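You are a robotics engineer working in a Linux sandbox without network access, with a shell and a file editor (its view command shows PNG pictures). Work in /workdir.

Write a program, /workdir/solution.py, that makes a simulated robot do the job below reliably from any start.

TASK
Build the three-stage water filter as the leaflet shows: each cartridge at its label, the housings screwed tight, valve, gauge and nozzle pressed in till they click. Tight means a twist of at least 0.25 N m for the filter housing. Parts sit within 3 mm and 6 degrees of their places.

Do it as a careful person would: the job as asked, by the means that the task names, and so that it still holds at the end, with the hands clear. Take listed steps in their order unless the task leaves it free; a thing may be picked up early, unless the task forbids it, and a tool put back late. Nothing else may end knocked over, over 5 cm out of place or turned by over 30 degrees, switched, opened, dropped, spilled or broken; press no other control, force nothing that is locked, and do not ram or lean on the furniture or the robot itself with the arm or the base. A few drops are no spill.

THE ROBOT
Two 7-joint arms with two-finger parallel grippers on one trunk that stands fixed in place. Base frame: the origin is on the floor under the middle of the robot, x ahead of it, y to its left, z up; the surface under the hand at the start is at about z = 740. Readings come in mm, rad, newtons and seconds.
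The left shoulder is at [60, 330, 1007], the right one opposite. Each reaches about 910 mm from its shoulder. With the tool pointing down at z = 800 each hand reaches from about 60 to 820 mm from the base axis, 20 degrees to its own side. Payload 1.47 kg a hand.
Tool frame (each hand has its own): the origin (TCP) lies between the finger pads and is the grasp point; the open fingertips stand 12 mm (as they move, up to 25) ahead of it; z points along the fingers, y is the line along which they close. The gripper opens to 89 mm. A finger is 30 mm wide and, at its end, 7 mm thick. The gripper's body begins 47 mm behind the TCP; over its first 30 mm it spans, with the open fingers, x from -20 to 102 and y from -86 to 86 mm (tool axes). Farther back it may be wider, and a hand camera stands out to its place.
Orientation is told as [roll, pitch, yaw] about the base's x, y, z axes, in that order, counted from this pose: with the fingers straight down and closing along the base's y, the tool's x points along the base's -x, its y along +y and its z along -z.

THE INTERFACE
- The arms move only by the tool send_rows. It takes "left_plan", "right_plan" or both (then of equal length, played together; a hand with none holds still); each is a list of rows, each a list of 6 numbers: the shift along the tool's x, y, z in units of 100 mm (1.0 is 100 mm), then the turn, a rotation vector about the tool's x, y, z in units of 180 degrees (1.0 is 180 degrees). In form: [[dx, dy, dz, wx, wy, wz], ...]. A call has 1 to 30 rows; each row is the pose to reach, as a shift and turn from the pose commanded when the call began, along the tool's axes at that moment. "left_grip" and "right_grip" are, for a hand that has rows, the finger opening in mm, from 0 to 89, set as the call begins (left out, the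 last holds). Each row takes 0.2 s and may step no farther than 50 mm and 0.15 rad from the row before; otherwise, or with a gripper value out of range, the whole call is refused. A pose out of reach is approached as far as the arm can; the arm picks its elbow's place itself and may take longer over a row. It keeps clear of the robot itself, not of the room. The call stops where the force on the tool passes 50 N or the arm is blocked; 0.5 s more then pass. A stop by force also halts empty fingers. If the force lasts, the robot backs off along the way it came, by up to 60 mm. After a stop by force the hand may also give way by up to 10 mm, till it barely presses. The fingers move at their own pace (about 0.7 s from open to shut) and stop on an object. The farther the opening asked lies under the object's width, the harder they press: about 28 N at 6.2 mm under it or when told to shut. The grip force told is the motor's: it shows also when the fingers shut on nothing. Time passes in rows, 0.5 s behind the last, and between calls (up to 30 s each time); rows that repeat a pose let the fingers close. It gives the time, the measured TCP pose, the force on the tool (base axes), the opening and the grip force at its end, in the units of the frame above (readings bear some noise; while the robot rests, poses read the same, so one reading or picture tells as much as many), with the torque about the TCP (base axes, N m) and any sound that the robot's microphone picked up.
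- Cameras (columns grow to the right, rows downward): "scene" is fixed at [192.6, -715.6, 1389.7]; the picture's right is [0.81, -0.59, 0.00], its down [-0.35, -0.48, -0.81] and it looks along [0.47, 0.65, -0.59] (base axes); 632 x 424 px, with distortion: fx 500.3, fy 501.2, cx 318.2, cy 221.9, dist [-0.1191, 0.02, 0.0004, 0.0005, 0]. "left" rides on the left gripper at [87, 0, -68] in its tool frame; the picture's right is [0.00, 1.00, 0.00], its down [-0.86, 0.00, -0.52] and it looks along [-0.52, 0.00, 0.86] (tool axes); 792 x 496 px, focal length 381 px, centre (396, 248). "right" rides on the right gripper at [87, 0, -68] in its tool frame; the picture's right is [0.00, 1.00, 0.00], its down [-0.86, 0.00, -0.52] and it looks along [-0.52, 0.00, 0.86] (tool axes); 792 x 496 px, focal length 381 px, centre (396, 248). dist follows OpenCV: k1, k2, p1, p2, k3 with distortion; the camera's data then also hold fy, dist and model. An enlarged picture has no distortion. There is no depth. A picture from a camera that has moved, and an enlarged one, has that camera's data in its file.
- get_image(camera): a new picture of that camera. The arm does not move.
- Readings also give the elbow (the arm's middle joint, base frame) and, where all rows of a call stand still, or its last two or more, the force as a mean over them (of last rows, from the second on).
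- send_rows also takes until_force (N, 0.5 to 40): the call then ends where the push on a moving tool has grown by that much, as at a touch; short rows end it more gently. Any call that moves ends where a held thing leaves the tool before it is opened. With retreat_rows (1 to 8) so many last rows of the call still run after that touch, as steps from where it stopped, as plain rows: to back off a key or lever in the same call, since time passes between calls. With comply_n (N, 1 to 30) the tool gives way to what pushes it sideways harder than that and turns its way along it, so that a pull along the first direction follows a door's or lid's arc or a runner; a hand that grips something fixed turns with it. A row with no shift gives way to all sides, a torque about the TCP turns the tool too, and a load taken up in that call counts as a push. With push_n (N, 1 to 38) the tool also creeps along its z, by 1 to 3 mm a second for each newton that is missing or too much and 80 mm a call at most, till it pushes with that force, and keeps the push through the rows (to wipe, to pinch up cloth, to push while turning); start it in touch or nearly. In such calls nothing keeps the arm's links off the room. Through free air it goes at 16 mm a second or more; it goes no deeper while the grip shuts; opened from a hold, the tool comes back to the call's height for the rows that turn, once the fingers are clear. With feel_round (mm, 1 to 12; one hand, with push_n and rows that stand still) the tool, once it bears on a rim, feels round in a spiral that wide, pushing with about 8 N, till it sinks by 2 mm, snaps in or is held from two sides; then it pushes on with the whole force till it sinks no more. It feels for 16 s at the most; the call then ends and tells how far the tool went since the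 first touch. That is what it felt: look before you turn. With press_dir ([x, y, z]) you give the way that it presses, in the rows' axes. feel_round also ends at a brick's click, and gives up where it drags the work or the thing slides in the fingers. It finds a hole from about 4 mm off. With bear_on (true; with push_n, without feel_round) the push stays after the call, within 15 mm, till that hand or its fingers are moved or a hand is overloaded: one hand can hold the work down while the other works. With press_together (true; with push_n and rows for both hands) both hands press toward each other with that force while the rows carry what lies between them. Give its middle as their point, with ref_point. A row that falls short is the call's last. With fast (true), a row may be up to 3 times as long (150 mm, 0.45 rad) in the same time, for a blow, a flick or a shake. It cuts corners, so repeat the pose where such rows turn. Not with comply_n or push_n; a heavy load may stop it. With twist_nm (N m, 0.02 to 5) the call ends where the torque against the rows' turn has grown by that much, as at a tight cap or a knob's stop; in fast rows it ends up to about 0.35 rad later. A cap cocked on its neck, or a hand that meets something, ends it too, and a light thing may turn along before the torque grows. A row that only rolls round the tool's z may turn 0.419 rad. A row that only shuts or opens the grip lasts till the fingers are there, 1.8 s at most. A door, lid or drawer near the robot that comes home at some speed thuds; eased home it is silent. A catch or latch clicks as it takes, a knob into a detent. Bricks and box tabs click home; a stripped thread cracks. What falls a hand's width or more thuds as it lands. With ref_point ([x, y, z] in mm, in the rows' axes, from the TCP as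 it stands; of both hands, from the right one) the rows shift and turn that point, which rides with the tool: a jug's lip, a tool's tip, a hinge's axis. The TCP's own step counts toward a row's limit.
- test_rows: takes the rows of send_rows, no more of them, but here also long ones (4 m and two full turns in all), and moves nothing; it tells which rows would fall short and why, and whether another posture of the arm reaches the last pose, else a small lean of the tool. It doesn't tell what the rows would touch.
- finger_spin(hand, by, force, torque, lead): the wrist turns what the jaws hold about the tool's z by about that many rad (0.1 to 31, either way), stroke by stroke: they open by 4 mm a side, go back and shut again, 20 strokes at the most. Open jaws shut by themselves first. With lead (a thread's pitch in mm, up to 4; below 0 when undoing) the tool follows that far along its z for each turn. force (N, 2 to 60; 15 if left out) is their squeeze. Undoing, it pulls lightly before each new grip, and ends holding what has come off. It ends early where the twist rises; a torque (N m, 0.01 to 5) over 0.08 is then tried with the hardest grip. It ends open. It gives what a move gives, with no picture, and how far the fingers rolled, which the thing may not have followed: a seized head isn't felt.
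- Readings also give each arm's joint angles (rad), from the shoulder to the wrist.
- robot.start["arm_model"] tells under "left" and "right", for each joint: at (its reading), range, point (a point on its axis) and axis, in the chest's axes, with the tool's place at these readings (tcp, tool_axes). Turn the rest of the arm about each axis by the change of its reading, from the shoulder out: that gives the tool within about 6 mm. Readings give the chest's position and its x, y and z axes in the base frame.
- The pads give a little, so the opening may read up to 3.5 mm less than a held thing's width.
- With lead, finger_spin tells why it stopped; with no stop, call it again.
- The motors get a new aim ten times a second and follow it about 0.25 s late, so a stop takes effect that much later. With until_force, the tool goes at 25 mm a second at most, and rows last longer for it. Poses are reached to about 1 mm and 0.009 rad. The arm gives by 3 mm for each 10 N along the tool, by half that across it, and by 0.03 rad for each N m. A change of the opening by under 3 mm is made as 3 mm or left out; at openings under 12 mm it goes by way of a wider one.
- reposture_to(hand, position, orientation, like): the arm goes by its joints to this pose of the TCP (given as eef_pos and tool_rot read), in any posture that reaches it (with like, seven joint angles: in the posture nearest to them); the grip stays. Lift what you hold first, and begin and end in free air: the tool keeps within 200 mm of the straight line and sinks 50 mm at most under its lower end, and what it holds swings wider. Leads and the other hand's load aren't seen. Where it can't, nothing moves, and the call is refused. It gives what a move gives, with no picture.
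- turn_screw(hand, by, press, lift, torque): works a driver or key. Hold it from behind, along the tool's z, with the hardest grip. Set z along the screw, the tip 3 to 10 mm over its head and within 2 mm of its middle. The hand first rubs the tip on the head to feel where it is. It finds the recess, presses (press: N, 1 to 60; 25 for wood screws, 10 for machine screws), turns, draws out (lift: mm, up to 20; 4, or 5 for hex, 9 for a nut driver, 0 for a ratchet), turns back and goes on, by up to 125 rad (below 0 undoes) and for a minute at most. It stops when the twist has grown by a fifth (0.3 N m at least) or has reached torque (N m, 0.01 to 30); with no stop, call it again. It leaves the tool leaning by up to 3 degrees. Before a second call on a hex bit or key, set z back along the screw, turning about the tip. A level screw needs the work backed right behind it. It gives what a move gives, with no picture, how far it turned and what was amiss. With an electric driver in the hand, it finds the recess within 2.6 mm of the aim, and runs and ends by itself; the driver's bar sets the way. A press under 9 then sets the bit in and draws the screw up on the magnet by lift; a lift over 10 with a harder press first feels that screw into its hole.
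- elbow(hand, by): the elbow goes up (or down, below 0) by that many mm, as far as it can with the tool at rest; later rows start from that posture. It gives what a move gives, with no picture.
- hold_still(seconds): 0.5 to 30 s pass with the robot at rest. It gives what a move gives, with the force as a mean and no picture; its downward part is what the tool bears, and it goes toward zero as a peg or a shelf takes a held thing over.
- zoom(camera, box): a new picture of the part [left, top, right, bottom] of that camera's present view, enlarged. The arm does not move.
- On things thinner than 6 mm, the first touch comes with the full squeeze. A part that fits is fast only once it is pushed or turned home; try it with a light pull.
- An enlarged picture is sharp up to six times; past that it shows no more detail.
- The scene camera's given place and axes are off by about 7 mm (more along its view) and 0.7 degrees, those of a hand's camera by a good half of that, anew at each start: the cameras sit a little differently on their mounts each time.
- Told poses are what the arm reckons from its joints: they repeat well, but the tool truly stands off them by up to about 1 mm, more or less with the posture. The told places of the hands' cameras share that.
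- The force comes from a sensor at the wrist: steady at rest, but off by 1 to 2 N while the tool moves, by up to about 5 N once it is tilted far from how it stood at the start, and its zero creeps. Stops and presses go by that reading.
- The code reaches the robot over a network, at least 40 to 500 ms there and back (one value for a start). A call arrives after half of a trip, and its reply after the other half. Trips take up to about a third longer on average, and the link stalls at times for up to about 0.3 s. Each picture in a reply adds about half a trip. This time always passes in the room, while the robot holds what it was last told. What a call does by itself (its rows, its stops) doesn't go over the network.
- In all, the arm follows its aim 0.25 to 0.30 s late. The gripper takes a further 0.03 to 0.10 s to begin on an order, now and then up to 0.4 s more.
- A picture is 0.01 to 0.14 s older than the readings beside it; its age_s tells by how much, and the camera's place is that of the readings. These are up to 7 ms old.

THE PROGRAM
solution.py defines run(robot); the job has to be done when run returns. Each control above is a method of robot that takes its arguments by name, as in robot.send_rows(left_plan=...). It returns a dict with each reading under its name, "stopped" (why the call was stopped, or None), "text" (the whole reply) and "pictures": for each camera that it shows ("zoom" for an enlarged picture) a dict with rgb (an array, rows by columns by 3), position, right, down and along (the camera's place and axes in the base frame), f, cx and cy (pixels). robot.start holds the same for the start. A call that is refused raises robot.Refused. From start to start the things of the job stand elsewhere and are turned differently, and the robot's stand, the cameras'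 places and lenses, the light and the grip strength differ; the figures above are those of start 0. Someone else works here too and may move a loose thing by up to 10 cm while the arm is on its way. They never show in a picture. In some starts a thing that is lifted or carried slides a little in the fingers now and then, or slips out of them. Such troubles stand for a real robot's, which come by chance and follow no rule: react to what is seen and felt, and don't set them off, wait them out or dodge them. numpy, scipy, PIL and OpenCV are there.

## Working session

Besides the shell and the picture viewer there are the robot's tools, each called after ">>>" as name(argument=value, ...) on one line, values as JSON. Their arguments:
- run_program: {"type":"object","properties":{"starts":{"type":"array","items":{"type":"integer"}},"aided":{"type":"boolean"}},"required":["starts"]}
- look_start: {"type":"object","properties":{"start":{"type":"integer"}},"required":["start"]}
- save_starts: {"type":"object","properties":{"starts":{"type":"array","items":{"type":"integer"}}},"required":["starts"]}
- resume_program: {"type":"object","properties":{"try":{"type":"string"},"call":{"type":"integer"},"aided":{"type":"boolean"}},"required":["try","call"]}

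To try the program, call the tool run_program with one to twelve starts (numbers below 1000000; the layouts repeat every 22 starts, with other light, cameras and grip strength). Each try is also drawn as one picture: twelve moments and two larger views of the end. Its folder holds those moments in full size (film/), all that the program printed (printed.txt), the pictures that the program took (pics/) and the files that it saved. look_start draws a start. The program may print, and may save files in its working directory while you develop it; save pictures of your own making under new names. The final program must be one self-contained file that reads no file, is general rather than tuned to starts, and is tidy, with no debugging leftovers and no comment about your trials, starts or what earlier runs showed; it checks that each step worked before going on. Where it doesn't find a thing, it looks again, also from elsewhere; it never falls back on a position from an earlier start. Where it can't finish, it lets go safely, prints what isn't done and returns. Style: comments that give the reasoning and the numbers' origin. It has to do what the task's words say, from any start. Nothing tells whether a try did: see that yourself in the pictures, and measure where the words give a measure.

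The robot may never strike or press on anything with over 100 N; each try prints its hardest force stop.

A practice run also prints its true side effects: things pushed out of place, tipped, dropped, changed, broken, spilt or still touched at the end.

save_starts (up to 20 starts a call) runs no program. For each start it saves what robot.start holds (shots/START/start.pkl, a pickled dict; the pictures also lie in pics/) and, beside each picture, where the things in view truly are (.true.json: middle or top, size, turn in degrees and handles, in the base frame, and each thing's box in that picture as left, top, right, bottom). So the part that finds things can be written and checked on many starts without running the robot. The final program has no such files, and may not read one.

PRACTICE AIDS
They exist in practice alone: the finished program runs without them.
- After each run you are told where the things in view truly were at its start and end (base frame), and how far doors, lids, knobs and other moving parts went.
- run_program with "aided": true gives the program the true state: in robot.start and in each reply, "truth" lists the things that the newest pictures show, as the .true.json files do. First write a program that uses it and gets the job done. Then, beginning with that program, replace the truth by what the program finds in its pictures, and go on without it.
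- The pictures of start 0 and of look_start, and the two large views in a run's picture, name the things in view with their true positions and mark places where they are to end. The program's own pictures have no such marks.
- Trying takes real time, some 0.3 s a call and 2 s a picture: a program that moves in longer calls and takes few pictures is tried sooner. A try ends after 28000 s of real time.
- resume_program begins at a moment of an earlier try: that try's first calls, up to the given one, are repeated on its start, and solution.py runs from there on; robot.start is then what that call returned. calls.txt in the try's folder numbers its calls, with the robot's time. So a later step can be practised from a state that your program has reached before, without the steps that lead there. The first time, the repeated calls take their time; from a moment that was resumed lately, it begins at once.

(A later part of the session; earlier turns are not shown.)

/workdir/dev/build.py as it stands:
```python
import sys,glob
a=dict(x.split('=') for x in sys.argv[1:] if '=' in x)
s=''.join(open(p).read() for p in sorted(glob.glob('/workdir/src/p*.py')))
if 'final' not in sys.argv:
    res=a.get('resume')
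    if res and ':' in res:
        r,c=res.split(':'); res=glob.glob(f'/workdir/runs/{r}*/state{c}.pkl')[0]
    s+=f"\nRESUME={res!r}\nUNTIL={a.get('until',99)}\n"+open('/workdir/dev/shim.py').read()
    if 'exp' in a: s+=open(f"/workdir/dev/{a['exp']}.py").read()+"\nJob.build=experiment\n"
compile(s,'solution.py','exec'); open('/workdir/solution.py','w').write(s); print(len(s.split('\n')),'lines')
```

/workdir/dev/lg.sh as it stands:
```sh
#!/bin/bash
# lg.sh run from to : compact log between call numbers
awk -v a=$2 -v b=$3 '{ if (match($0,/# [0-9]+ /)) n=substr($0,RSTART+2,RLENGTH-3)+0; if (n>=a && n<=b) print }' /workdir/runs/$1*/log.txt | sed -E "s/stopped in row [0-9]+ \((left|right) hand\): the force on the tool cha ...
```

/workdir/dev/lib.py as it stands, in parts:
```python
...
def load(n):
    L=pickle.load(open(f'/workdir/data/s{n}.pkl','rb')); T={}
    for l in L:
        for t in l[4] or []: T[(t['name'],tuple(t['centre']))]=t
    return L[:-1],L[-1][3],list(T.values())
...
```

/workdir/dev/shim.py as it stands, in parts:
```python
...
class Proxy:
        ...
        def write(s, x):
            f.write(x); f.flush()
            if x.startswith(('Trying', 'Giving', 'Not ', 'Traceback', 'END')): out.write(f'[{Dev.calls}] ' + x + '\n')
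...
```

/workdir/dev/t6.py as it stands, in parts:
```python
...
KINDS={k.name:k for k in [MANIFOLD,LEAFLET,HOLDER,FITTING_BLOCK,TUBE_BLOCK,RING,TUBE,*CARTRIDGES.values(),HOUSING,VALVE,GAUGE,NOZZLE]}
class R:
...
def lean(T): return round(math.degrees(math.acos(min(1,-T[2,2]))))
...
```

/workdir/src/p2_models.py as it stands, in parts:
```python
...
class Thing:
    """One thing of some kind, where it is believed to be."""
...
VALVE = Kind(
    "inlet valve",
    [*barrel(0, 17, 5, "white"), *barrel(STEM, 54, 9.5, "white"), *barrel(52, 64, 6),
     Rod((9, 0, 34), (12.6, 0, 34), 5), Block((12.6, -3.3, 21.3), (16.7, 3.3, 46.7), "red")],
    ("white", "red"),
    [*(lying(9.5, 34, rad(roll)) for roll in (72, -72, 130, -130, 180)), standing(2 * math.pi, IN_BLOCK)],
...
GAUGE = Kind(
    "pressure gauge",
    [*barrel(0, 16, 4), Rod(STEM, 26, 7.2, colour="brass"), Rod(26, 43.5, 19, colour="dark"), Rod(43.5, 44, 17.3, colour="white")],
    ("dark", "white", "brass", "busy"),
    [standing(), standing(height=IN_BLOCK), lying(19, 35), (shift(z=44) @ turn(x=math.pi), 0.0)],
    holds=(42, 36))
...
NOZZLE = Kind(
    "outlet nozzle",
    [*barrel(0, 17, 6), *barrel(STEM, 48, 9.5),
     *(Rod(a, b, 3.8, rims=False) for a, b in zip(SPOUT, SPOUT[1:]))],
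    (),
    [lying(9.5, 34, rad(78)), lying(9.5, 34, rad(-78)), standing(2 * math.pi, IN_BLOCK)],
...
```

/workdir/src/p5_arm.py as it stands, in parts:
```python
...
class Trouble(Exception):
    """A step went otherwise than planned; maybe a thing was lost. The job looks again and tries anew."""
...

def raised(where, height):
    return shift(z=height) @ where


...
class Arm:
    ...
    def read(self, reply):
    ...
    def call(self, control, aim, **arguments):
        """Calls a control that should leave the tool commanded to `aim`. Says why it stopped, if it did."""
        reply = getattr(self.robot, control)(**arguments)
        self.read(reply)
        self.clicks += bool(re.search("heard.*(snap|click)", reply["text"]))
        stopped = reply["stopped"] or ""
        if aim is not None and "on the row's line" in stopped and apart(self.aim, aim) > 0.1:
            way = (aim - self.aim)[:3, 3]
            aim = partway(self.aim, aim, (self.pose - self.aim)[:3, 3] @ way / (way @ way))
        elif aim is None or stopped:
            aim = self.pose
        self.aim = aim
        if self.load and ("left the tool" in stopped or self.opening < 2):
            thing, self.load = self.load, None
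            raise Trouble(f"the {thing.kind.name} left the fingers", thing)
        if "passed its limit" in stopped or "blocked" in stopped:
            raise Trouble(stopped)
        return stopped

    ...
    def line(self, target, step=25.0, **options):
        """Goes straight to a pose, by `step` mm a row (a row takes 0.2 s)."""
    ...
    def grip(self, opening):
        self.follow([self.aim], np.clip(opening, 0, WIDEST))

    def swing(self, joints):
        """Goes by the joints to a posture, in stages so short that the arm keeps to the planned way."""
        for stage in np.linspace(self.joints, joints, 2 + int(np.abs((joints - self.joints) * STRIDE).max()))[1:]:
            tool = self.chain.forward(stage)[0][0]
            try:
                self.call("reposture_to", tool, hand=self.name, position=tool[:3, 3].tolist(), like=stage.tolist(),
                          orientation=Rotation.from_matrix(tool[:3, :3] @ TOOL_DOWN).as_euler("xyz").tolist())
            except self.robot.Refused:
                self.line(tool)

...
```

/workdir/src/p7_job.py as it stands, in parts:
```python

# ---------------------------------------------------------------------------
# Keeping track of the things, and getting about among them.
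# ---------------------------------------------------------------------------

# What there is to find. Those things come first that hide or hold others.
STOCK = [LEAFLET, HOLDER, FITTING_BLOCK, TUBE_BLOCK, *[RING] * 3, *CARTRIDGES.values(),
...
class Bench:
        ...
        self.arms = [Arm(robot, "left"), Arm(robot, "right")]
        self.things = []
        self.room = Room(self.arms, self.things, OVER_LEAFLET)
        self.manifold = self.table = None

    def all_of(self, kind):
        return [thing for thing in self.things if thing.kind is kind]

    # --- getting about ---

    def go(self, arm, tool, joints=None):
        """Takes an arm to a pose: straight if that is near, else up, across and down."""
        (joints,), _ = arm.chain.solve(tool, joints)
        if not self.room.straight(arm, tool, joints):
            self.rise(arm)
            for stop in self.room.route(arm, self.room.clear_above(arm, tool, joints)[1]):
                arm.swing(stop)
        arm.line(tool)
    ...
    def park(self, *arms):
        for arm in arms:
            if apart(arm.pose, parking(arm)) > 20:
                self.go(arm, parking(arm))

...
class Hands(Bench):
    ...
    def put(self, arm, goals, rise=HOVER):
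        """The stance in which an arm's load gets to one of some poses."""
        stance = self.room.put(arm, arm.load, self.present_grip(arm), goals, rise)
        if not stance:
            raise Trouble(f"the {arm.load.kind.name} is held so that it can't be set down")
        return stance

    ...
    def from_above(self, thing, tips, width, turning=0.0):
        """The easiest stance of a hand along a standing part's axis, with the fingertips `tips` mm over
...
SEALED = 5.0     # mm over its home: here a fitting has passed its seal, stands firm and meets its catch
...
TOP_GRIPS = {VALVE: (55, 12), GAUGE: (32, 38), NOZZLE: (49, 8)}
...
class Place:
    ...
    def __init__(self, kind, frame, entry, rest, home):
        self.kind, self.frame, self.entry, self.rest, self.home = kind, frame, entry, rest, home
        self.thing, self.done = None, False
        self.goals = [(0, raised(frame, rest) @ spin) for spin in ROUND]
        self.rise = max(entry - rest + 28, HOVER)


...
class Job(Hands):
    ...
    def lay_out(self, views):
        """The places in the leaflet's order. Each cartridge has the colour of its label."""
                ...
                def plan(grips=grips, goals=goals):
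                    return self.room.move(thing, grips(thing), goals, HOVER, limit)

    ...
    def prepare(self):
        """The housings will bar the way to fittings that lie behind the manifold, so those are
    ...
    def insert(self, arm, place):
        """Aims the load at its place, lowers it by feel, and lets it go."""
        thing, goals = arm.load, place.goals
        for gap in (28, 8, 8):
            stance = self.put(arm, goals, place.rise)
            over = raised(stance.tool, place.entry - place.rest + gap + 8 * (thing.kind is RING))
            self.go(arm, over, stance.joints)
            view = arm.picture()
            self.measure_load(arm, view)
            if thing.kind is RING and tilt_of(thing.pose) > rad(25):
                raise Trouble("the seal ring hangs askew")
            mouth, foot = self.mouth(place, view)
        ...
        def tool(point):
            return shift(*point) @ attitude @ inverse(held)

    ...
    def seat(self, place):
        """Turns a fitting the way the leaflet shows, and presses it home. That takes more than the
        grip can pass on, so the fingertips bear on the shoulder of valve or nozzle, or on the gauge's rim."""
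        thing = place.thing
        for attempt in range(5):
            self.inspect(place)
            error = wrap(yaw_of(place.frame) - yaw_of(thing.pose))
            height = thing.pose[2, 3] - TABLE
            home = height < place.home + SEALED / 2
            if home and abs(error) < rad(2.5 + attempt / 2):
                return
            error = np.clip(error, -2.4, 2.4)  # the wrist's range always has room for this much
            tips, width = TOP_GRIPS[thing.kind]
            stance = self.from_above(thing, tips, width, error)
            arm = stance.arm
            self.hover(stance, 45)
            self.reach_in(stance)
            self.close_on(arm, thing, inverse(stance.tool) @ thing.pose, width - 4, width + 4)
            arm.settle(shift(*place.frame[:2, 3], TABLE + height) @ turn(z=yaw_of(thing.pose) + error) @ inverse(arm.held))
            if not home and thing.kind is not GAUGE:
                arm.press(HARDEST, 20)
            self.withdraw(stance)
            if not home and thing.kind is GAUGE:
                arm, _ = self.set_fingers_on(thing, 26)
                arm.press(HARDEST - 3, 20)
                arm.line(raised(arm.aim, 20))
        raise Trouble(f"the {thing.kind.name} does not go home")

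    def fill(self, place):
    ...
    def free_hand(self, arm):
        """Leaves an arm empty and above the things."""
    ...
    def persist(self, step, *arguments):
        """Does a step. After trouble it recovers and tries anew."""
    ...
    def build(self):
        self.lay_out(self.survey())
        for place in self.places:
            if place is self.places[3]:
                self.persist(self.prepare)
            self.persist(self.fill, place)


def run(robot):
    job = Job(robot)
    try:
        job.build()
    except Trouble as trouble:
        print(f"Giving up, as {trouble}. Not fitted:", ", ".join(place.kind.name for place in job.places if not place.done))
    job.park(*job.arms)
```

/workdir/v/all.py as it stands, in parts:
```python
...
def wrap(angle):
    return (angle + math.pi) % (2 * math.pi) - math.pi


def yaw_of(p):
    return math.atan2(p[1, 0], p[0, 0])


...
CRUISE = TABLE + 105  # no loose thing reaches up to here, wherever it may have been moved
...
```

```bash
cd /workdir && cat dev/t6.py dev/t1.py dev/t7.py; ls data | head -50; ls shots | head -50
```

```text
exec(open('/workdir/dev/lib.py').read())
KINDS={k.name:k for k in [MANIFOLD,LEAFLET,HOLDER,FITTING_BLOCK,TUBE_BLOCK,RING,TUBE,*CARTRIDGES.values(),HOUSING,VALVE,GAUGE,NOZZLE]}
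class R:
    def __init__(s,n): s.start=pickle.load(open(f'/workdir/shots/{n}/start.pkl','rb'))
def setup(n):
    K,table,m=pickle.load(open(f'/workdir/data/w{n}.pkl','rb')); r=R(n)
    arms=[Arm(r,'left'),Arm(r,'right')]; things=[Thing(KINDS[k],p) for k,p in K]
    return arms,things,table
def lean(T): return round(math.degrees(math.acos(min(1,-T[2,2]))))
if __name__=='__main__':
  for n in map(int,sys.argv[1:]):
    arms,things,table=setup(n); room=Room(arms,things,TABLE); M=things[0].pose; s=f'{n}:'; t0=time.time()
    for t,x in zip([t for t in things if t.kind is RING],BOSSES): t.pose=M@shift(x,0,30); t.fitted=True
    early={k:any(room.pick(t,*p) for p in room.picks(t)) for k in(VALVE,GAUGE,NOZZLE) for t in things if t.kind is k}
    steps=[(TUBE,shift(x,0,30),30) for x in BOSSES]+[(k,shift(x,0,44),90) for k,x in zip(CARTRIDGES.values(),BOSSES)]+[(HOUSING,shift(x,0,41),92) for x in BOSSES]+[(k,shift(*p,41.5),30) for k,p in((VALVE,VALVE_PORT),(GAUGE,GAUGE_PORT),(NOZZLE,NOZZLE_PORT))]
    for k,seat,rise in steps:
        seat=M@seat; best=None
        for t in things:
            if t.kind is k and not t.fitted:
                m=room.move(t,lambda arm,g: room.best_stance(arm,[seat@r@inverse(g.held) for r in ROUND],g.width,rise,[t])); last=t
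                if m and(not best or m.cost<best.cost): best=m
        s+=f' {k.name[0]}{k.name.split()[-1][0]}'
        if best: s+=f'{best.pick.arm.name[0].upper()}{lean(best.pick.tool)}/{lean(best.put.tool)}({best.cost:.1f})'; last=best.thing
        else: s+='-NONE'+('' if any(room.pick(last,*p) for p in room.picks(last)) else '-nopick'+('' if early.get(k,1) else '-never'))
        last.pose=seat@shift(z={HOUSING:-7,VALVE:-9.5,GAUGE:-9.5}.get(k,0)); last.fitted=True
    print(s,f'{time.time()-t0:.0f}s',flush=True)
exec(open('/workdir/dev/lib.py').read())
ORDER=[LEAFLET,HOLDER,FITTING_BLOCK,TUBE_BLOCK,RING,RING,RING,*CARTRIDGES.values(),HOUSING,HOUSING,HOUSING,VALVE,GAUGE,NOZZLE,TUBE,TUBE,TUBE]
def world(n,verbose=True):
    t0=time.time(); L,st,T=load(n); arms,V=views_of(L); S=[v for v in V if v.tag=='survey']
    LOW,HIGH=(150,-1050),(1150,1050)
    P=Plan(S,[],LOW,HIGH); table=P.table(); m,M=P.search(MANIFOLD,table); s=f'{n}: M {m:.2f}'
    calibrate(list(arms.values()),M,V); s+=f' -> {M.pose[:2,3].round(1)} {math.degrees(yaw_of(M.pose)):.1f} {edge_share(M,V,[]):.2f}'
    known=[M]
    for k in ORDER:
        m,t=Plan(S,known,LOW,HIGH).search(k,table)
        if t is None: s+=f' {k.name[:6]}:NONE'; continue
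        known.append(t); c=[np.linalg.norm(np.array(x['centre'])-t.middle) for x in T if x['name']==k.name]
        e=min(c) if c else -1
        s+=f' {k.name[0]}{k.name.split()[-1][0]}{100*m:.0f}'+(f'({e:.0f}!)' if e>3 else '')
    if os.environ.get('FALSE'): s+='\n     false:'+''.join(f' {k.name[0]}{k.name.split()[-1][0]}{100*Plan(S,known,LOW,HIGH).search(k,table)[0]:.0f}' for k in dict.fromkeys(ORDER))
    print(s,f'{time.time()-t0:.0f}s',flush=True)
    pickle.dump(([(t.kind.name,t.pose) for t in known],table,{h:a.mounting for h,a in arms.items()}),open(f'/workdir/data/w{n}.pkl','wb'))
    return V,known
if __name__=='__main__':
    for n in map(int,sys.argv[1:]): V,known=world(n)
    sheet([draw(v,known) for v in (V[2],V[6],V[8],V[-1])],'/workdir/v/a.png',cols=2,scale=1)
exec(open('/workdir/dev/t6.py').read().split("if __name__")[0])
def top(things,extra=(),box=(640,-420,960,260),s=1.1):
    im=np.full((int((box[2]-box[0])*s),int((box[3]-box[1])*s),3),235,np.uint8)
    col={'blue':(200,100,30),'wood':(90,160,200),'red':(0,0,220),'white':(150,150,150),'dark':(30,30,30),'orange':(0,120,255)}
    for t in things:
        P=t.skin; o=np.argsort(P[:,2])
        for p,c in zip(P[o],t.kind.colours[o]): cv2.circle(im,(int((box[3]-p[1])*s),int((box[2]-p[0])*s)),int(2 if t.kind.radius<60 else 5),col.get(c,(90,130,90)),-1)
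    for P in extra:
        for p in P: cv2.circle(im,(int((box[3]-p[1])*s),int((box[2]-p[0])*s)),1,(255,0,255),-1)
    return im
if __name__=='__main__':
  ims=[];lab=[]
  for n in (1,2,4,5,6,7,10,11,13,15,16,18,19,20,21):
    arms,things,table=setup(n); room=Room(arms,things,TABLE); s=f'{n}'
    for t in things:
        if t.kind in(VALVE,GAUGE,NOZZLE):
            P=room.picks(t)
            if not any(room.pick(t,*p) for p in P):
                s+=f' {t.kind.name.split()[1]}:{len(P)}'
                for a in arms:
                    d=(t.middle-a.chain.shoulder)[:2]; s+=f' {np.linalg.norm(d):.0f}@{math.degrees(math.acos(abs(unit(d)@t.pose[:2,2]))):.0f}'
    print(s); ims.append(top(things,box=(660,-400,940,120),s=1)); lab.append(s)
  sheet(ims,'v/a.png',cols=3,labels=lab)
s0.pkl
s1.pkl
s10.pkl
s11.pkl
s12.pkl
s13.pkl
s14.pkl
s15.pkl
s16.pkl
s17.pkl
s18.pkl
s19.pkl
s2.pkl
s20.pkl
s21.pkl
s3.pkl
s4.pkl
s5.pkl
s6.pkl
s7.pkl
s8.pkl
s9.pkl
w0.pkl
w1.pkl
w10.pkl
w11.pkl
w12.pkl
w13.pkl
w14.pkl
w15.pkl
w16.pkl
w17.pkl
w18.pkl
w19.pkl
w2.pkl
w20.pkl
w21.pkl
w3.pkl
w4.pkl
w5.pkl
w6.pkl
w7.pkl
w8.pkl
w9.pkl
0
1
10
11
12
13
14
15
16
17
18
19
2
20
21
3
4
5
6
7
8
9
```

```bash
cd /workdir && dev/lg.sh 038 520 528 'repo' ; echo; dev/lg.sh 038 582 591 'repo'; echo; dev/lg.sh 038 639 646 'repo'; echo; dev/lg.sh 038 540 554 'repo'; echo;  dev/lg.sh 038 661 676 'repo'
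```

```text
 # 520 1347s L send 1 [630.9 153.2 835.9] F [-1.7 0.3 0.5] Tz 0.17 w 26.2 
 > lower
 # 521 1349s L send 8 {u: 3.5} [631.1 153.2 831.9] F [-1.3 -0.2 1.3] Tz 0.15 w 26.2 TOUCH
 # 522 1351s L send 4 {u: 3.5} [631.1 153.2 831.9] F [-1.4 -0.2 1.2] Tz 0.15 w 26.2 TOUCH
 # 523 1362s L send 2 {'push_n': 5, 'feel_round': 4} [630.4 152.2 827.2] F [-1.4 -0.1 3. ] Tz 0.15 w 26.2 stopped in row 2 (left hand): it sank and bears again, or is held from two sides
 # 524 picture 3 left push_past_seal
 > measure_load
 < measure_load [611.4 136.9 782.7] share 0.53 err [ 0.4 -0.1 0.6] tilt 1/2 yaw -53/34.0
 > press
 # 525 1364s L send 1 [630.4 152.1 827.3] F [-0.1 0.4 2. ] Tz 0.15 w 26.2 
 # 526 1365s L send 1 {g: 41.2} [629.5 151.7 827.5] F [-1.4 0.1 0.9] Tz 0.14 w 41.3 
 # 527 1368s L send 7 [629.7 151.4 897.4] F [-1.8 -0.4 0.6] Tz 0.14 w 41.3 
> seat inlet valve
 > inspect inlet valve

 # 582 1465s R send 1 [666. 139.9 839.5] F [ 0.6 1.1 -0.2] Tz -0.14 w 38.1 
 > lower
 # 583 1467s R send 8 {u: 3.5} [665.7 139.6 833. ] F [ 0.1 0.9 -0.3] Tz -0.12 w 38.1 TOUCH
 # 584 1469s R send 2 {u: 3.5} [665.7 139.6 833. ] F [ 0.5 0.8 -0.2] Tz -0.11 w 38.1 TOUCH
 # 585 picture 13 right push_past_seal
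 > measure_load
 < measure_load [671.3 138.4 784.1] share 0.77 err [-0.7 0.4 0.1] tilt 0/1 yaw -15/-132.0
 > press
 # 586 1471s R send 1 [665.8 139.6 832.8] F [-1.4 1. 0.6] Tz -0.12 w 38.1 
 # 587 1472s R send 1 [665.6 139.3 828.4] F [-1.3 1.8 -1. ] Tz -0.1 w 38.1 
 # 588 1473s R send 1 [665.9 139.5 829.9] F [-0.2 1.9 -0.5] Tz -0.11 w 38.1 
 # 589 1474s R send 1 [665.8 139.4 829.4] F [ 0.3 1.4 -0.2] Tz -0.1 w 38.1 
 # 590 1475s R send 1 {g: 53.1} [665.8 139.4 829.4] F [0.4 0.8 0.1] Tz -0.1 w 53.5 
 # 591 1478s R send 7 [665.6 139.8 899.5] F [ 0.5 0.7 -0.1] Tz -0.1 w 53.5 
> seat pressure gauge
 > inspect pressure gauge

 # 639 1569s R send 1 [ 651.2 -217.5 828. ] F [0.3 0.8 0.1] Tz 0.09 w 18.5 
 > lower
 # 640 1571s R send 8 {u: 3.5} [ 651.5 -217.7 824.5] F [0.5 0.7 0.9] Tz 0.1 w 18.5 TOUCH
 # 641 1573s R send 5 {u: 3.5} [ 651.6 -217.7 824.5] F [0.6 0.8 0.8] Tz 0.11 w 18.5 TOUCH
 # 642 1584s R send 2 {'push_n': 5, 'feel_round': 4} [ 649.7 -216.3 819.7] F [0.7 0.6 1.4] Tz 0.08 w 18.5 stopped in row 2 (right hand): it sank and bears again, or is held from two sides
 # 643 picture 23 right push_past_seal
 > measure_load
 < measure_load [ 639.8 -195.9 780.9] share 0.27 err [ 0.9 -0. -1.6] tilt 1/3 yaw -164/-166.0
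 > press
 # 644 1586s R send 1 [ 649.7 -216.3 819.7] F [0.4 0.9 1.2] Tz 0.1 w 18.5 
 # 645 1587s R send 1 {g: 33.5} [ 649.7 -216.3 819.6] F [0.5 0.7 0.2] Tz 0.11 w 33.2 
 # 646 1589s R send 6 [ 664.8 -247.3 848.4] F [0. 0.3 0.1] Tz 0.05 w 33.2 

 # 540 1393s L send 1 {g: 0.0} [610.3 134. 860. ] F [-0.1 -0.5 0.1] w 11.5 
 # 541 1398s L send 19 [612.5 138.1 859.9] F [-0.3 -0.5 0.3] w 11.5 
 > press
 # 542 1399s L send 1 [612.9 137.8 859.8] F [ 0.7 -0.8 1.7] w 11.5 
 # 543 1400s L send 1 [612.5 138.8 858.9] F [ 0.1 -0.1 4.9] w 11.5 
 # 544 1401s L send 1 [612.3 137.5 858.5] F [-1. -0.3 9.1] w 11.5 
 # 545 1402s L send 1 [612.1 138.6 858.1] F [-1.1 1.2 11.7] w 11.5 
 # 546 1403s L send 1 [613. 137.6 857.8] F [-0.9 1.7 14.8] w 11.5 
 # 547 1404s L send 1 [613.3 137.9 857.5] F [-0.2 1.8 17.1] w 11.5 
 # 548 1405s L send 1 [612.2 136.8 856.8] F [ 0.1 0.3 20. ] w 11.5 
 # 549 1406s L send 1 [611.7 136.9 856.4] F [-0.2 0.4 23.6] w 11.5 
 # 550 1408s L send 1 [611.8 137.8 855.6] F [-0.6 -0.9 25.9] w 11.5 
 # 551 1408s L send 1 [612. 137.9 855.2] F [-1.9 -0.3 30.1] w 11.5 
 # 552 1410s L send 1 [612. 138.3 851.2] F [-2.6 -0.9 29.2] Tz 0.07 w 11.5 ['heard: snap']
 # 553 1411s L send 1 [612. 138.3 851.2] F [ 1. -1. 1.1] w 11.5 
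 # 554 1412s L send 1 {g: 26.0} [611.9 138.3 851.2] F [ 0. -0.2 -0.1] w 25.5 

 # 661 1618s R send 1 {g: 0.0} [ 635.8 -191. 857.6] F [ 0.3 -0.1 0.3] w 8.0 
 # 662 1622s R send 12 [ 639.5 -197. 858.3] F [-1.8 0.8 2.2] w 8.0 
 # 663 1623s R send 1 [ 639.9 -197.1 858.3] F [-3.5 0.9 3.2] w 8.0 
 > press
 # 664 1624s R send 1 [ 640. -197.3 858.2] F [-3.8 1.6 5.2] w 8.0 
 # 665 1625s R send 1 [ 640.3 -197. 857.2] F [-6. 2.1 8.7] w 8.0 
 # 666 1626s R send 1 [ 639.5 -197.4 853.3] F [-5. 3.1 8. ] w 8.0 
 # 667 1627s R send 1 [ 640.7 -197.5 853.1] F [-6.6 4.8 10.9] w 8.0 
 # 668 1628s R send 1 [ 641. -198.3 853. ] F [-7.7 5.9 14.9] w 8.0 
 # 669 1629s R send 1 [ 640.3 -199.3 852.6] F [-8.3 6. 18.8] w 8.0 
 # 670 1630s R send 1 [ 640.8 -199.7 852.5] F [-9.9 4.5 23.1] w 8.0 
 # 671 1632s R send 1 [ 641.1 -200. 852.2] F [-8.6 3.4 27.1] w 8.0 
 # 672 1633s R send 1 [ 641. -199.9 852. ] F [-8.4 0.7 30.7] Tz 0.05 w 8.4 
 # 673 1634s R send 1 [ 641.2 -199.6 851.1] F [-8.5 -1.3 33.2] Tz 0.07 w 8.4 
 # 674 1635s R send 1 [ 639.7 -198.2 844.9] F [-4.6 -0.8 29. ] Tz 0.05 w 8.0 ['heard: snap']
 # 675 1636s R send 1 [ 640.1 -198. 844.9] F [-1.7 -0.8 1.5] w 8.0 
 # 676 1637s R send 1 {g: 22.0} [ 640.1 -198. 844.9] F [0.6 0.2 0. ] w 22.0 
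```

```bash
cd /workdir && python3 - <<'EOF'
import re
p='src/p7_job.py'; s=open(p).read()
s=s.replace('''        self.thing, self.done = None, False
        self.goals''','''        self.thing, self.done = None, False
        self.clicks = 0  # how many had been heard before the part was put in
        self.goals''')
s=s.replace('''        thing, goals = arm.load, place.goals
        for gap''','''        thing, goals, place.clicks = arm.load, place.goals, self.clicks()
        for gap''')
s=s.replace('''    # --- getting about ---
''','''    def clicks(self):
        return sum(arm.clicks for arm in self.arms)

    # --- getting about ---
''')
s=s.replace('''            home = height < place.home + SEALED / 2
''','''            # The gauge meets its catch only 1 mm over its home, so the height alone proves nothing.
            # Without a click, a part is home only if the hardest push has thrice failed to move it.
            home = height < place.home + SEALED / 2 and (self.clicks() > place.clicks or attempt > 2)
''')
s=s.replace("for attempt in range(5):\n            self.inspect","for attempt in range(6):\n            self.inspect")
s=s.replace('''# ---------------------------------------------------------------------------



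class Hands''','''# ---------------------------------------------------------------------------

class Hands''')
s=s.replace('''def run(robot):
    job = Job(robot)
    try:
        job.build()
    except Trouble as trouble:
        print(f"Giving up, as {trouble}. Not fitted:", ", ".join(place.kind.name for place in job.places if not place.done))
    job.park(*job.arms)
''','''    def leave(self):
        """Sets down whatever is still held, and takes the hands away."""
        for arm in self.arms:
            try:
                self.free_hand(arm)
                self.park(arm)
            except Trouble as trouble:
                print(f"The {arm.name} arm stays where it is, as {trouble}.")


def run(robot):
    job = Job(robot)
    try:
        job.build()
    except Trouble as trouble:
        undone = [place.kind.name for place in job.places if not place.done] or ["all parts"]
        print(f"Giving up, as {trouble}. Not fitted: {', '.join(undone)}.")
    job.leave()
''')
s=s.replace('''            self.persist(self.fill, place)


    def leave''','''            self.persist(self.fill, place)

    def leave''')
open(p,'w').write(s)
p='src/p5_arm.py'; s=open(p).read()
s=s.replace('''def raised(where''','''class Refusal(Trouble):
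    """The robot would not make a move, and has not stirred."""


def raised(where''')
s=s.replace('''        reply = getattr(self.robot, control)(**arguments)
        self.read(reply)
''','''        try:
            reply = getattr(self.robot, control)(**arguments)
        except self.robot.Refused as refusal:
            raise Refusal(f"a move was refused ({refusal})") from None
        self.read(reply)
''')
s=s.replace("except self.robot.Refused:\n                self.line(tool)","except Refusal:\n                self.line(tool)")
open(p,'w').write(s)
EOF
cat > dev/t10.py <<'EOF'
exec(open('/workdir/dev/t6.py').read().split("if __name__")[0])
class Dry(Job):
    def __init__(s,n):
        super().__init__(R(n)); K,s.table,m=pickle.load(open(f'/workdir/data/w{n}.pkl','rb'))
        s.things+=[Thing(KINDS[k],p) for k,p in K]; s.manifold=s.things[0]; s.manifold.fitted=True; s.room.cruise=CRUISE; s.out=f'{n}:'
    def take(s,t,plan):
        m=s.m=plan()
        if not m: raise Trouble('nomove')
        k=t.kind; s.out+=f' {k.name[0]}{k.name.split()[-1][0]}{m.pick.arm.name[0].upper()}{lean(m.pick.tool)}/{lean(m.put.tool)}({m.cost:.1f})'
        if k in (VALVE,GAUGE,NOZZLE): s.out+=f'w{m.grip.width:.0f}'
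        t.pose=m.put.tool@m.grip.held; return m.pick.arm
    def set_down(s,arm,goals): s.out+='>'
    def insert(s,arm,place): place.thing=s.m.thing; place.thing.fitted=True
    def tighten(s,place):
        t=place.thing; s.from_above(t,76,54); t.pose=raised(place.frame,place.home); s.from_above(t,t.kind.top+6,0)
    def seat(s,place):
        t=place.thing; e=np.clip(wrap(yaw_of(place.frame)-yaw_of(t.pose)),-2.4,2.4)
        s.from_above(t,*TOP_GRIPS[t.kind],e); t.pose=raised(place.frame,place.home)
        for e in (-.2,.2): s.from_above(t,*TOP_GRIPS[t.kind],e)
        if t.kind is GAUGE: s.from_above(t,t.kind.top+6,26)
if __name__=='__main__':
  for n in map(int,sys.argv[1:]):
    t0=time.time(); j=Dry(n); j.lay_out([])
    for p in j.places:
        if p is j.places[3]: j.out+=' ['; j.prepare(); j.out+=f' {time.time()-t0:.0f}s]'
        try: j.fill(p)
        except Trouble as e:
            j.out+=f' !!{p.kind.name}:{e}'; t=p.thing or [t for t in j.all_of(p.kind) if not t.fitted][0]; t.pose=raised(p.frame,p.home); t.fitted=True
    print(j.out,f'{time.time()-t0:.0f}s',flush=True)
EOF
cat dev/lib.py | head -12; python3 dev/build.py; (OMP_NUM_THREADS=1 nohup sh -c 'python3 dev/t1.py $(seq 0 21) > v/t1.txt 2>&1; for n in 0 1 2 3 5 6 7 8 9 10 11 12 13 14 15 17 18 19 20 21 16 4; do timeout 900 python3 dev/t10.py $n || echo $n timeout; done > v/t10.txt 2>&1' >/dev/null 2>&1 &)
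```

```text
import sys,pickle,time,glob,os
sys.path.insert(0,'/workdir/dev')
from sheet import sheet
PARTS=sorted(glob.glob('/workdir/src/p*.py'))
exec(compile(''.join(open(p).read() for p in PARTS),'/workdir/v/all.py','exec')); open('/workdir/v/all.py','w').write(''.join(open(p).read() for p in PARTS))
np.set_printoptions(precision=2,suppress=True,linewidth=170)
def load(n):
    L=pickle.load(open(f'/workdir/data/s{n}.pkl','rb')); T={}
    for l in L:
        for t in l[4] or []: T[(t['name'],tuple(t['centre']))]=t
    return L[:-1],L[-1][3],list(T.values())
class FakeArm:
2161 lines
```

>>> run_program(starts=[1,2], aided=true)

```text
start 1: the program ran to its end; ended at 715 s after 397 calls; force stops 0; side effects: none; picture: runs/039_start1/film.png
truly, at the start (base frame, mm): seal ring middle [524.0, -221.0, 760.0], turned -88.0 degrees; core tube middle [571.0, -347.0, 790.0], turned -87.0 degrees; sediment cartridge middle [705.0, 317.0, 776.0], turned -119.0 degrees; seal ring middle [614.0, -218.0, 760.0], turned -88.0 degrees; core tube middle [621.0, -345.0, 790.0], turned -87.0 degrees; carbon cartridge middle [811.0, 265.0, 776.0], turned 126.0 degrees; seal ring middle [704.0, -216.0, 760.0], turned -88.0 degrees; core tube middle [671.0, -343.0, 790.0], turned -87.0 degrees; resin cartridge middle [543.0, 298.0, 776.0], turned -57.0 degrees; filter housing middle [435.0, 439.0, 767.0], turned 163.0 degrees; filter housing middle [586.0, 410.0, 767.0], turned -69.0 degrees; filter housing middle [719.0, 457.0, 767.0], turned 49.0 degrees; inlet valve middle [717.0, 92.0, 748.0], turned 155.0 degrees; pressure gauge middle [743.0, -99.0, 762.0], turned -7.0 degrees; outlet nozzle middle [835.0, -126.0, 747.0], turned -155.0 degrees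; seal holder middle [614.0, -218.0, 750.0], turned -88.0 degrees
truly, at the end (base frame, mm): seal ring middle [523.0, -253.0, 755.0], turned -158.0 degrees; core tube middle [571.0, -347.0, 790.0], turned -87.0 degrees; sediment cartridge middle [705.0, 317.0, 776.0], turned -119.0 degrees; seal ring middle [609.0, -224.0, 760.0], turned -87.0 degrees; core tube middle [621.0, -345.0, 790.0], turned -87.0 degrees; carbon cartridge middle [811.0, 265.0, 776.0], turned 126.0 degrees; seal ring middle [699.0, -220.0, 760.0], turned -87.0 degrees; core tube middle [671.0, -343.0, 790.0], turned -87.0 degrees; resin cartridge middle [543.0, 298.0, 776.0], turned -57.0 degrees; filter housing middle [435.0, 439.0, 767.0], turned 163.0 degrees; filter housing middle [586.0, 410.0, 767.0], turned -69.0 degrees; filter housing middle [719.0, 457.0, 767.0], turned 49.0 degrees; inlet valve middle [717.0, 92.0, 748.0], turned 155.0 degrees; pressure gauge middle [743.0, -99.0, 762.0], turned -7.0 degrees; outlet nozzle middle [835.0, -126.0, 747.0], turned -155.0 degrees
[89] Trying again, as the fingers did not close on the seal ring.
[115] Trying again, as the fingers did not close on the seal ring.
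[143] Trying again, as the fingers did not close on the seal ring.
[174] Trying again, as the fingers did not close on the seal ring.
[204] Trying again, as the fingers met something on their way.
[260] Trying again, as the fingers did not close on the seal ring.
[328] Trying again, as the fingers did not close on the seal ring.
[393] Trying again, as the fingers did not close on the seal ring.
[393] Giving up, as 8 attempts have failed. Not fitted: seal ring, seal ring, seal ring, core tube, core tube, core tube, sediment cartridge, carbon cartridge, resin cartridge, filter housing, filter housing, filter housing, inlet valve, pressure gauge, outlet nozzle.
[397] END calls 397 t 715 cpu 96 pics 78

start 2: the program ran to its end; ended at 789 s after 342 calls; force stops 0; side effects: none; picture: runs/039_start2/film.png
truly, at the start (base frame, mm): seal ring middle [562.0, -432.0, 760.0], turned -90.0 degrees; core tube middle [576.0, -517.0, 790.0], turned -96.0 degrees; sediment cartridge middle [540.0, 161.0, 776.0], turned 23.0 degrees; seal ring middle [652.0, -432.0, 760.0], turned -90.0 degrees; core tube middle [625.0, -522.0, 790.0], turned -96.0 degrees; carbon cartridge middle [748.0, -48.0, 776.0], turned -9.0 degrees; seal ring middle [742.0, -432.0, 760.0], turned -90.0 degrees; core tube middle [675.0, -528.0, 790.0], turned -96.0 degrees; resin cartridge middle [514.0, 11.0, 776.0], turned -72.0 degrees; filter housing middle [427.0, 234.0, 767.0], turned -159.0 degrees; filter housing middle [575.0, 277.0, 787.0], turned -59.0 degrees; filter housing middle [693.0, 314.0, 767.0], turned 10.0 degrees; inlet valve middle [821.0, -168.0, 748.0], turned -1.0 degrees; pressure gauge middle [812.0, -221.0, 759.0], turned 106.0 degrees;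 outlet nozzle middle [842.0, -312.0, 747.0], turned 162.0 degrees
truly, at the end (base frame, mm): seal ring middle [640.0, -43.0, 772.0], turned 36.0 degrees; core tube middle [576.0, -517.0, 790.0], turned -96.0 degrees; sediment cartridge middle [540.0, 161.0, 776.0], turned 23.0 degrees; seal ring middle [640.0, -130.0, 772.0], turned -174.0 degrees; core tube middle [625.0, -522.0, 790.0], turned -96.0 degrees; carbon cartridge middle [748.0, -48.0, 776.0], turned -9.0 degrees; seal ring middle [640.0, -218.0, 772.0], turned 53.0 degrees; core tube middle [675.0, -528.0, 790.0], turned -96.0 degrees; resin cartridge middle [514.0, 11.0, 776.0], turned -72.0 degrees; filter housing middle [427.0, 234.0, 767.0], turned -159.0 degrees; filter housing middle [575.0, 277.0, 787.0], turned -59.0 degrees; filter housing middle [693.0, 314.0, 767.0], turned 10.0 degrees; inlet valve middle [444.0, -122.0, 748.0], turned 140.0 degrees; pressure gauge middle [813.0, -225.0, 759.0], turned 106.0 degrees; outlet nozzle middle [842.0, -312.0, 747.0], turned 162.0 degrees
[205] Trying again, as the carbon cartridge is not where it was.
[224] Trying again, as the carbon cartridge is not where it was.
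[243] Trying again, as the carbon cartridge is not where it was.
[262] Trying again, as the carbon cartridge is not where it was.
[281] Trying again, as the carbon cartridge is not where it was.
[300] Trying again, as the carbon cartridge is not where it was.
[319] Trying again, as the carbon cartridge is not where it was.
[338] Trying again, as the carbon cartridge is not where it was.
[338] Giving up, as 8 attempts have failed. Not fitted: core tube, core tube, core tube, sediment cartridge, carbon cartridge, resin cartridge, filter housing, filter housing, filter housing, inlet valve, pressure gauge, outlet nozzle.
[342] END calls 342 t 789 cpu 245 pics 80
```

```bash
cd /workdir; cat v/t1.txt; cat v/t10.txt
```

```text
0: M 0.38 -> [640.3 -29.9] -90.0 0.74 ll56 sh49 fb77 tb49 sr71 sr67 sr66 sc75 cc52 rc88 fh49 fh47 fh42 iv45 pg61 on55 ct32 ct27 ct27 39s
1: M 0.42 -> [641.2  70.5] -90.0 0.75 ll57 sh56 fb68 tb49 sr77 sr75 sr75 sc71 cc51 rc74 fh54 fh50 fh50 iv44 pg57 on46 ct38 ct32 ct30 39s
2: M 0.58 -> [ 640.6 -130.5] -90.0 0.75 ll56 sh55 fb82 tb58 sr75 sr74 sr73 sc72 cc46 rc83 fh54 fh48 fh40 iv49 pg34 on59 ct33 ct30 ct29 40s
3: M 0.58 -> [638.3 -30.4] -90.1 0.74 ll56(3!) sh67 fb77 tb56 sr79 sr79 sr78 sc75 cc52 rc75 fh55 fh53 fh52 iv47 pg67 on25 ct41 ct39 ct39 38s
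4: M 0.44 -> [640.6 -29.8] -90.0 0.78 ll60 sh64 fb76 tb55 sr85 sr82 sr81 sc71 cc51 rc72 fh56 fh54 fh54 iv50 pg60 on53 ct32 ct30 ct28 39s
5: M 0.35 -> [639.8 -29.3] -90.0 0.72 ll56 sh63 fb76 tb52 sr83 sr82 sr82 sc64 cc44 rc65 fh46 fh46 fh45 iv44 pg61 on53 ct39 ct33 ct31 39s
6: M 0.46 -> [640.2 -81. ] -90.1 0.75 ll56 sh57 fb70 tb54 sr83 sr80 sr80 sc73 cc45 rc83 fh54 fh54 fh52 iv49 pg62 on49(4!) ct47 ct37 ct33 38s
7: M 0.30 -> [ 641.  -130.6] -90.1 0.76 ll57 sh66 fb81 tb65 sr85 sr85 sr85 sc62 cc56 rc83 fh52 fh52 fh49 iv51 pg30 on59 ct38 ct36 ct35 39s
8: M 0.63 -> [ 609.5 -320.2] 90.0 0.78 ll58 sh62 fb78 tb60 sr87 sr82 sr78 sc66 cc58 rc86 fh62 fh58 fh53 iv49(4!) pg65 on47 ct38 ct33 ct31 34s
9: M 0.49 -> [639.8 -30.9] -90.0 0.76 ll60 sh60 fb75 tb53 sr81 sr78 sr77 sc69 cc51 rc79 fh56 fh50 fh49 iv50 pg62 on52(3!) ct33 ct28 ct27 38s
10: M 0.50 -> [641.5 -31.6] -90.1 0.73 ll59 sh59 fb81 tb50 sr80 sr80 sr79 sc74 cc44 rc77 fh51 fh48 fh42 iv33(4!) pg17(10!) on42(3!) ct36 ct26 ct23 35s
11: M 0.48 -> [640.  -80.3] -90.0 0.74 ll57 sh51 fb78 tb52 sr72 sr71 sr71 sc67 cc50 rc86 fh55 fh55 fh42 iv44 pg62 on53 ct31 ct28 ct26 36s
12: M 0.40 -> [639.2  69.1] -90.1 0.77 ll60 sh63 fb70 tb61 sr84 sr82 sr82 sc72 cc48 rc84 fh48 fh47 fh46 iv49 pg68 on34 ct49 ct47 ct42 31s
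13: M 0.36 -> [640.4  70.1] -90.0 0.76 ll57 sh52 fb72 tb44 sr76 sr74 sr74 sc68 cc43 rc72 fh56 fh53 fh50 iv48 pg64 on52 ct36 ct31 ct29 38s
14: M 0.43 -> [641.2  19.9] -90.0 0.78 ll64 sh58 fb84 tb45 sr84 sr81 sr80 sc68 cc44 rc85 fh58 fh58 fh54 iv45 pg65 on53 ct42 ct33 ct29 29s
15: M 0.39 -> [640.1 -30.8] -90.1 0.76 ll60 sh63 fb78 tb53 sr80 sr80 sr79 sc72 cc43 rc74 fh50 fh48 fh47 iv42 pg31 on50 ct36 ct33 ct31 29s
16: M 0.26 -> [640.8 -30. ] -90.0 0.76 ll60 sh61 fb75 tb54 sr81 sr81 sr80 sc75 cc55 rc83 fh59 fh56 fh48 iv52 pg36(8!) on55 ct34 ct31 ct31 26s
17: M 0.48 -> [639.9 -29.9] -90.0 0.72 ll53 sh48 fb74 tb42 sr71 sr71 sr70 sc70 cc46 rc86 fh48 fh47 fh45 iv45 pg62 on49 ct32 ct28 ct25 29s
18: M 0.41 -> [640.4  68.6] -90.0 0.78 ll64 sh63 fb76 tb55 sr83 sr82 sr81 sc68 cc52 rc78 fh56 fh51 fh51 iv52 pg69 on49 ct38 ct36 ct33 35s
19: M 0.58 -> [639.2 -30.1] -90.0 0.75 ll57 sh60 fb79 tb54 sr76 sr76 sr73 sc76 cc47 rc81 fh44 fh43 fh40 iv44 pg16(43!) on52 ct32 ct30 ct25 26s
20: M 0.39 -> [639.6  69.8] -90.0 0.78 ll57 sh66 fb75 tb57 sr86 sr84 sr79 sc73 cc49 rc84 fh57 fh51 fh47 iv50 pg63 on59 ct42 ct40 ct37 27s
21: M 0.56 -> [638.8 -29.9] -90.0 0.69 ll57(4!) sh51 fb76 tb46 sr68 sr66 sr65 sc63 cc42 rc63 fh53 fh42 fh40 iv42 pg59 on39(3!) ct31 ct27 ct22 30s
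0: srR0/0(0.8) srR0/0(0.8) srR0/0(0.8) [ ivL30/30(0.9)w65> 14s] ctR15/15(0.1) ctR15/15(0.1) ctR15/15(0.1) scL15/15(0.1) ccL30/30(0.2) rcL30/30(0.2) fhL0/0(0.0) fhL60/30(0.4) fhL30/60(0.5) ivL50/40(0.3)w26 pgR40/40(0.5)w38> pgL0/0(0.0)w38 onR40/50(0.4)w19 32s
1: srL0/0(1.4) srR0/0(0.9) srR0/0(0.8) [ ivL15/15(1.1)w19> onR30/30(0.9)w77> 31s] ctR30/30(0.2) ctR15/15(0.1) ctR15/15(0.1) scL0/0(0.0) ccL30/30(0.2) rcL15/15(0.1) fhL30/60(0.5) fhR60/30(0.8) fhL30/60(0.7) ivR50/40(0.4)w26 pgL30/30(1.1)w38 onR60/30(0.3)w19 55s
```

```bash
cd /workdir && awk '/== /{f=1} f' runs/039_start1/log.txt | sed -E "s/stopped in row [0-9]+ \((left|right) hand\): the force on the tool changed.*/TOUCH/; s/; the commanded pose.*//; s/'until_force'/u/; s/'(left|right)_grip'/g/; s/ +/ /g" | grep -v repo | head -75 | cut -c1-220
```

```text
== 0 seal ring call 50 t 78 cpu 42
> take seal ring
 > come_to seal ring
 # 51 110s L send 1 {g: 20.0} [617.7 166.6 932.8] F [0. 0.2 0.2] Tz 0.0 w 19.5 
 # 53 115s L send 2 [ 524.8 -196.2 859.2] F [0.1 0.2 0.9] Tz 0.0 w 19.5 
 # 54 picture 16 left come_to
 < come_to left lean 0/0 cost 1.4 w 6 o 20 back 0/0 err [0.9 0.3 0. ] tilt 0/0 yaw 0/-88.0
 > cock seal ring
 # 55 116s L send 1 {g: 66.0} [ 524.9 -195.9 858.9] F [0. 0.1 0.1] Tz 0.0 w 66.4 
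 # 56 118s L send 1 [ 524.5 -219.5 861.1] F [0.5 0.2 0.8] Tz -0.01 w 66.4 
 # 57 119s L send 30 {u: 5} [ 524. -219.3 858.8] F [-0.1 -0.1 0.2] Tz 0.0 w 66.4 ['left hand out of reach, approached as far as the arm can: row 1 (row 1: the arm is stretched; short by 3.0 mm and 0.0 rad)']
 # 58 121s L send 5 {u: 5} [ 524.1 -219.4 846.9] F [-0.1 0.1 0.2] Tz 0.0 w 66.4 
 # 59 123s L send 3 [ 524.8 -219.8 793.9] F [-0.1 0. 0.3] Tz 0.0 w 66.4 
 # 60 124s L send 2 [ 523.1 -226.1 794.1] F [-0.1 0. -0.2] Tz 0.0 w 66.4 
 # 61 125s L send 6 [ 523.4 -226.1 795.2] F [0. 0.3 0.3] Tz 0.0 w 66.4 ['left hand out of reach, approached as far as the arm can: row 2 (row 2: the arm is stretched; short by 3.0 mm and 0.0 rad)']
 # 62 126s L send 6 [ 522.5 -225.2 820.3] F [-0.1 0. 0.2] Tz -0.01 w 66.4 ['left hand out of reach, approached as far as the arm can: row 3 (row 3: the arm is stretched; short by 10.0 mm and 0.0 rad)']
 # 63 picture 17 left cock
 < cock off [-0.1 -0.1 -1.1] err [ 0.9 0. -0.1] tilt 1/0 yaw 0/-88.0
 > come_to seal ring
 # 64 129s L send 1 {g: 20.0} [ 522.7 -225. 820.2] F [0. 0.2 0.2] Tz -0.01 w 20.0 
 # 65 130s L send 2 [ 521.5 -188.8 827.9] F [0.2 0.1 0.5] Tz 0.0 w 20.0 
 # 66 picture 18 left come_to
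 < come_to left lean 0/0 cost 1.4 w 6 o 20 back 0/0 err [ 0.9 -0. -0.1] tilt 1/0 yaw 0/-88.0
 > cock seal ring
 # 67 132s L send 1 {g: 66.0} [ 521.5 -188.9 827.6] F [0. 0.2 0.4] Tz 0.0 w 65.9 
 # 68 133s L send 1 [ 522. -212.2 827.6] F [-0.2 0.1 0.2] Tz 0.0 w 65.9 
 # 69 140s L send 30 {u: 5} [ 522.8 -212.8 760. ] F [-0.4 0.3 1.5] Tz -0.02 w 65.9 TOUCH
 # 70 141s L send 5 {u: 5} [ 522.8 -213. 771.9] F [0. 0.1 0.3] Tz 0.0 w 65.9 
 # 71 142s L send 1 [ 524.3 -218.4 770.6] F [0.1 0.1 0.3] Tz -0.01 w 65.9 
 # 72 143s L send 2 [ 523.8 -224.3 771.8] F [-0.2 0.4 0.4] Tz 0.0 w 65.9 
 # 73 145s L send 7 [ 522.8 -227.9 776.9] F [-0.1 0.1 0.2] Tz 0.0 w 65.9 ['left hand out of reach, approached as far as the arm can: row 5 (row 5: the arm is stretched; short by 3.0 mm and 0.0 rad)']
 # 74 147s L send 6 [ 521.8 -226.7 811.8] F [-0.1 0.2 0.1] Tz 0.0 w 65.9 ['left hand out of reach, approached as far as the arm can: row 4 (row 4: the arm is stretched; short by 12.0 mm and 0.0 rad)']
 # 75 picture 19 left cock
 < cock off [-0.4 -7.6 0.9] err [-5.4 24.1 -5.1] tilt 4/90 yaw 0/-178.0
 > come_to seal ring
 # 76 149s L send 1 {g: 20.0} [ 521.8 -226.6 811.5] F [0. 0.1 0.3] Tz 0.0 w 19.5 
 # 78 151s L send 2 [ 527.3 -205.9 861.7] F [-0.2 0. 0.4] Tz 0.0 w 19.5 
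 # 79 picture 20 left come_to
 gone? seal ring False moved 4.2 err [-1.4 6. 3.9] tilt 4/25 yaw -0/-103.0
 gone? core tube False moved 2.0 err [ 0.7 -1. 0. ] tilt 0/0 yaw 3/-87.0
 # 80 153s L send 1 {g: 20.0} [ 527.1 -205.8 861.5] F [-0.3 0. 0.2] Tz 0.0 w 19.5 
 # 81 155s L send 5 [ 519.3 -209. 859.9] F [0.2 0.2 0.3] Tz 0.01 w 19.5 
 # 82 picture 21 left come_to
 < come_to left lean 0/0 cost 1.6 w 6 o 20 back 0/0 err [-1.5 7.4 3.9] tilt 4/25 yaw -0/-103.0
 # 83 156s L send 1 [ 519.3 -207.2 859.7] F [-0.1 0. 0.3] Tz 0.0 w 19.5 
 # 84 163s L send 28 {u: 5} [ 519.9 -207.8 790.5] F [0. 0.2 1.2] Tz 0.0 w 19.5 
 # 85 164s L send 1 [ 519.4 -207.3 790.5] F [0.9 0. 2.1] Tz 0.0 w 19.5 
 # 86 165s L send 12 {u: 2} [ 519.5 -207.5 790.5] F [0.1 0.7 1.4] Tz 0.0 w 19.5 TOUCH
 # 87 166s L send 14 {u: 2} [ 519.5 -207.7 790.6] F [-0.2 0.4 1. ] Tz 0.01 w 19.5 TOUCH
 # 88 167s L send 1 [ 519.7 -207.2 790.5] F [-0.3 0. 0.5] Tz -0.01 w 19.5 
 # 89 168s L send 1 {g: 0.0} [ 520. -206.8 790.5] F [-0.1 0. 0.3] Tz 0.0 w 0.0 
Trying again, as the fingers did not close on the seal ring.
> recover
 # 90 169s L send 1 {g: 14.0} [ 520. -206.9 790.5] F [-0.1 0. 0.5] Tz 0.0 w 14.1 
 # 91 171s L send 3 [ 519.8 -206.5 865.6] F [-0.1 0. 0.5] Tz 0.0 w 14.1 
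 # 95 picture 22 right pictures_from
 # 97 picture 23 right pictures_from
 # 100 picture 24 right pictures_from
 # 102 picture 25 right pictures_from
 > take_stock
 gone? seal holder False moved 1.9 err [1.2 1.8 0.5] tilt 0/0 yaw 2/-89.0
 gone? tube block False moved 2.2 err [1.3 1.5 0. ] tilt 90/0 yaw 3/-87.0
 gone? seal ring False moved 8.3 err [0.5 2.3 4.9] tilt 4/26 yaw -0/-103.0
 gone? seal ring False moved 1.8 err [0.7 1.5 0. ] tilt 0/0 yaw 0/-88.0
 gone? pressure gauge False moved 1.6 err [2.8 1.4 0. ] tilt 0/0 yaw -0/-7.0
 gone? core tube False moved 3.3 err [1.1 1.1 0. ] tilt 0/0 yaw 3/-87.0
 < take_stock missing []
> take seal ring
 > come_to seal ring
 # 105 198s L send 1 {g: 20.0} [ 249.8 479.6 1129.9] F [-0.1 0. 0.1] Tz 0.0 w 20.0 
 # 108 203s L send 2 [ 525.8 -214.6 861.1] F [-0.2 -0.1 0. ] Tz 0.01 w 20.0 
 # 109 picture 26 left come_to
 gone? seal holder False moved 1.8 err [0.4 0.2 0.5] tilt 0/0 yaw 1/-89.0
 gone? tube block False moved 1.7 err [ 1. -0.1 0. ] tilt 90/0 yaw 3/-87.0
 gone? seal ring False moved 1.8 err [ 0.5 -0.3 0. ] tilt 0/0 yaw -0/-88.0
```

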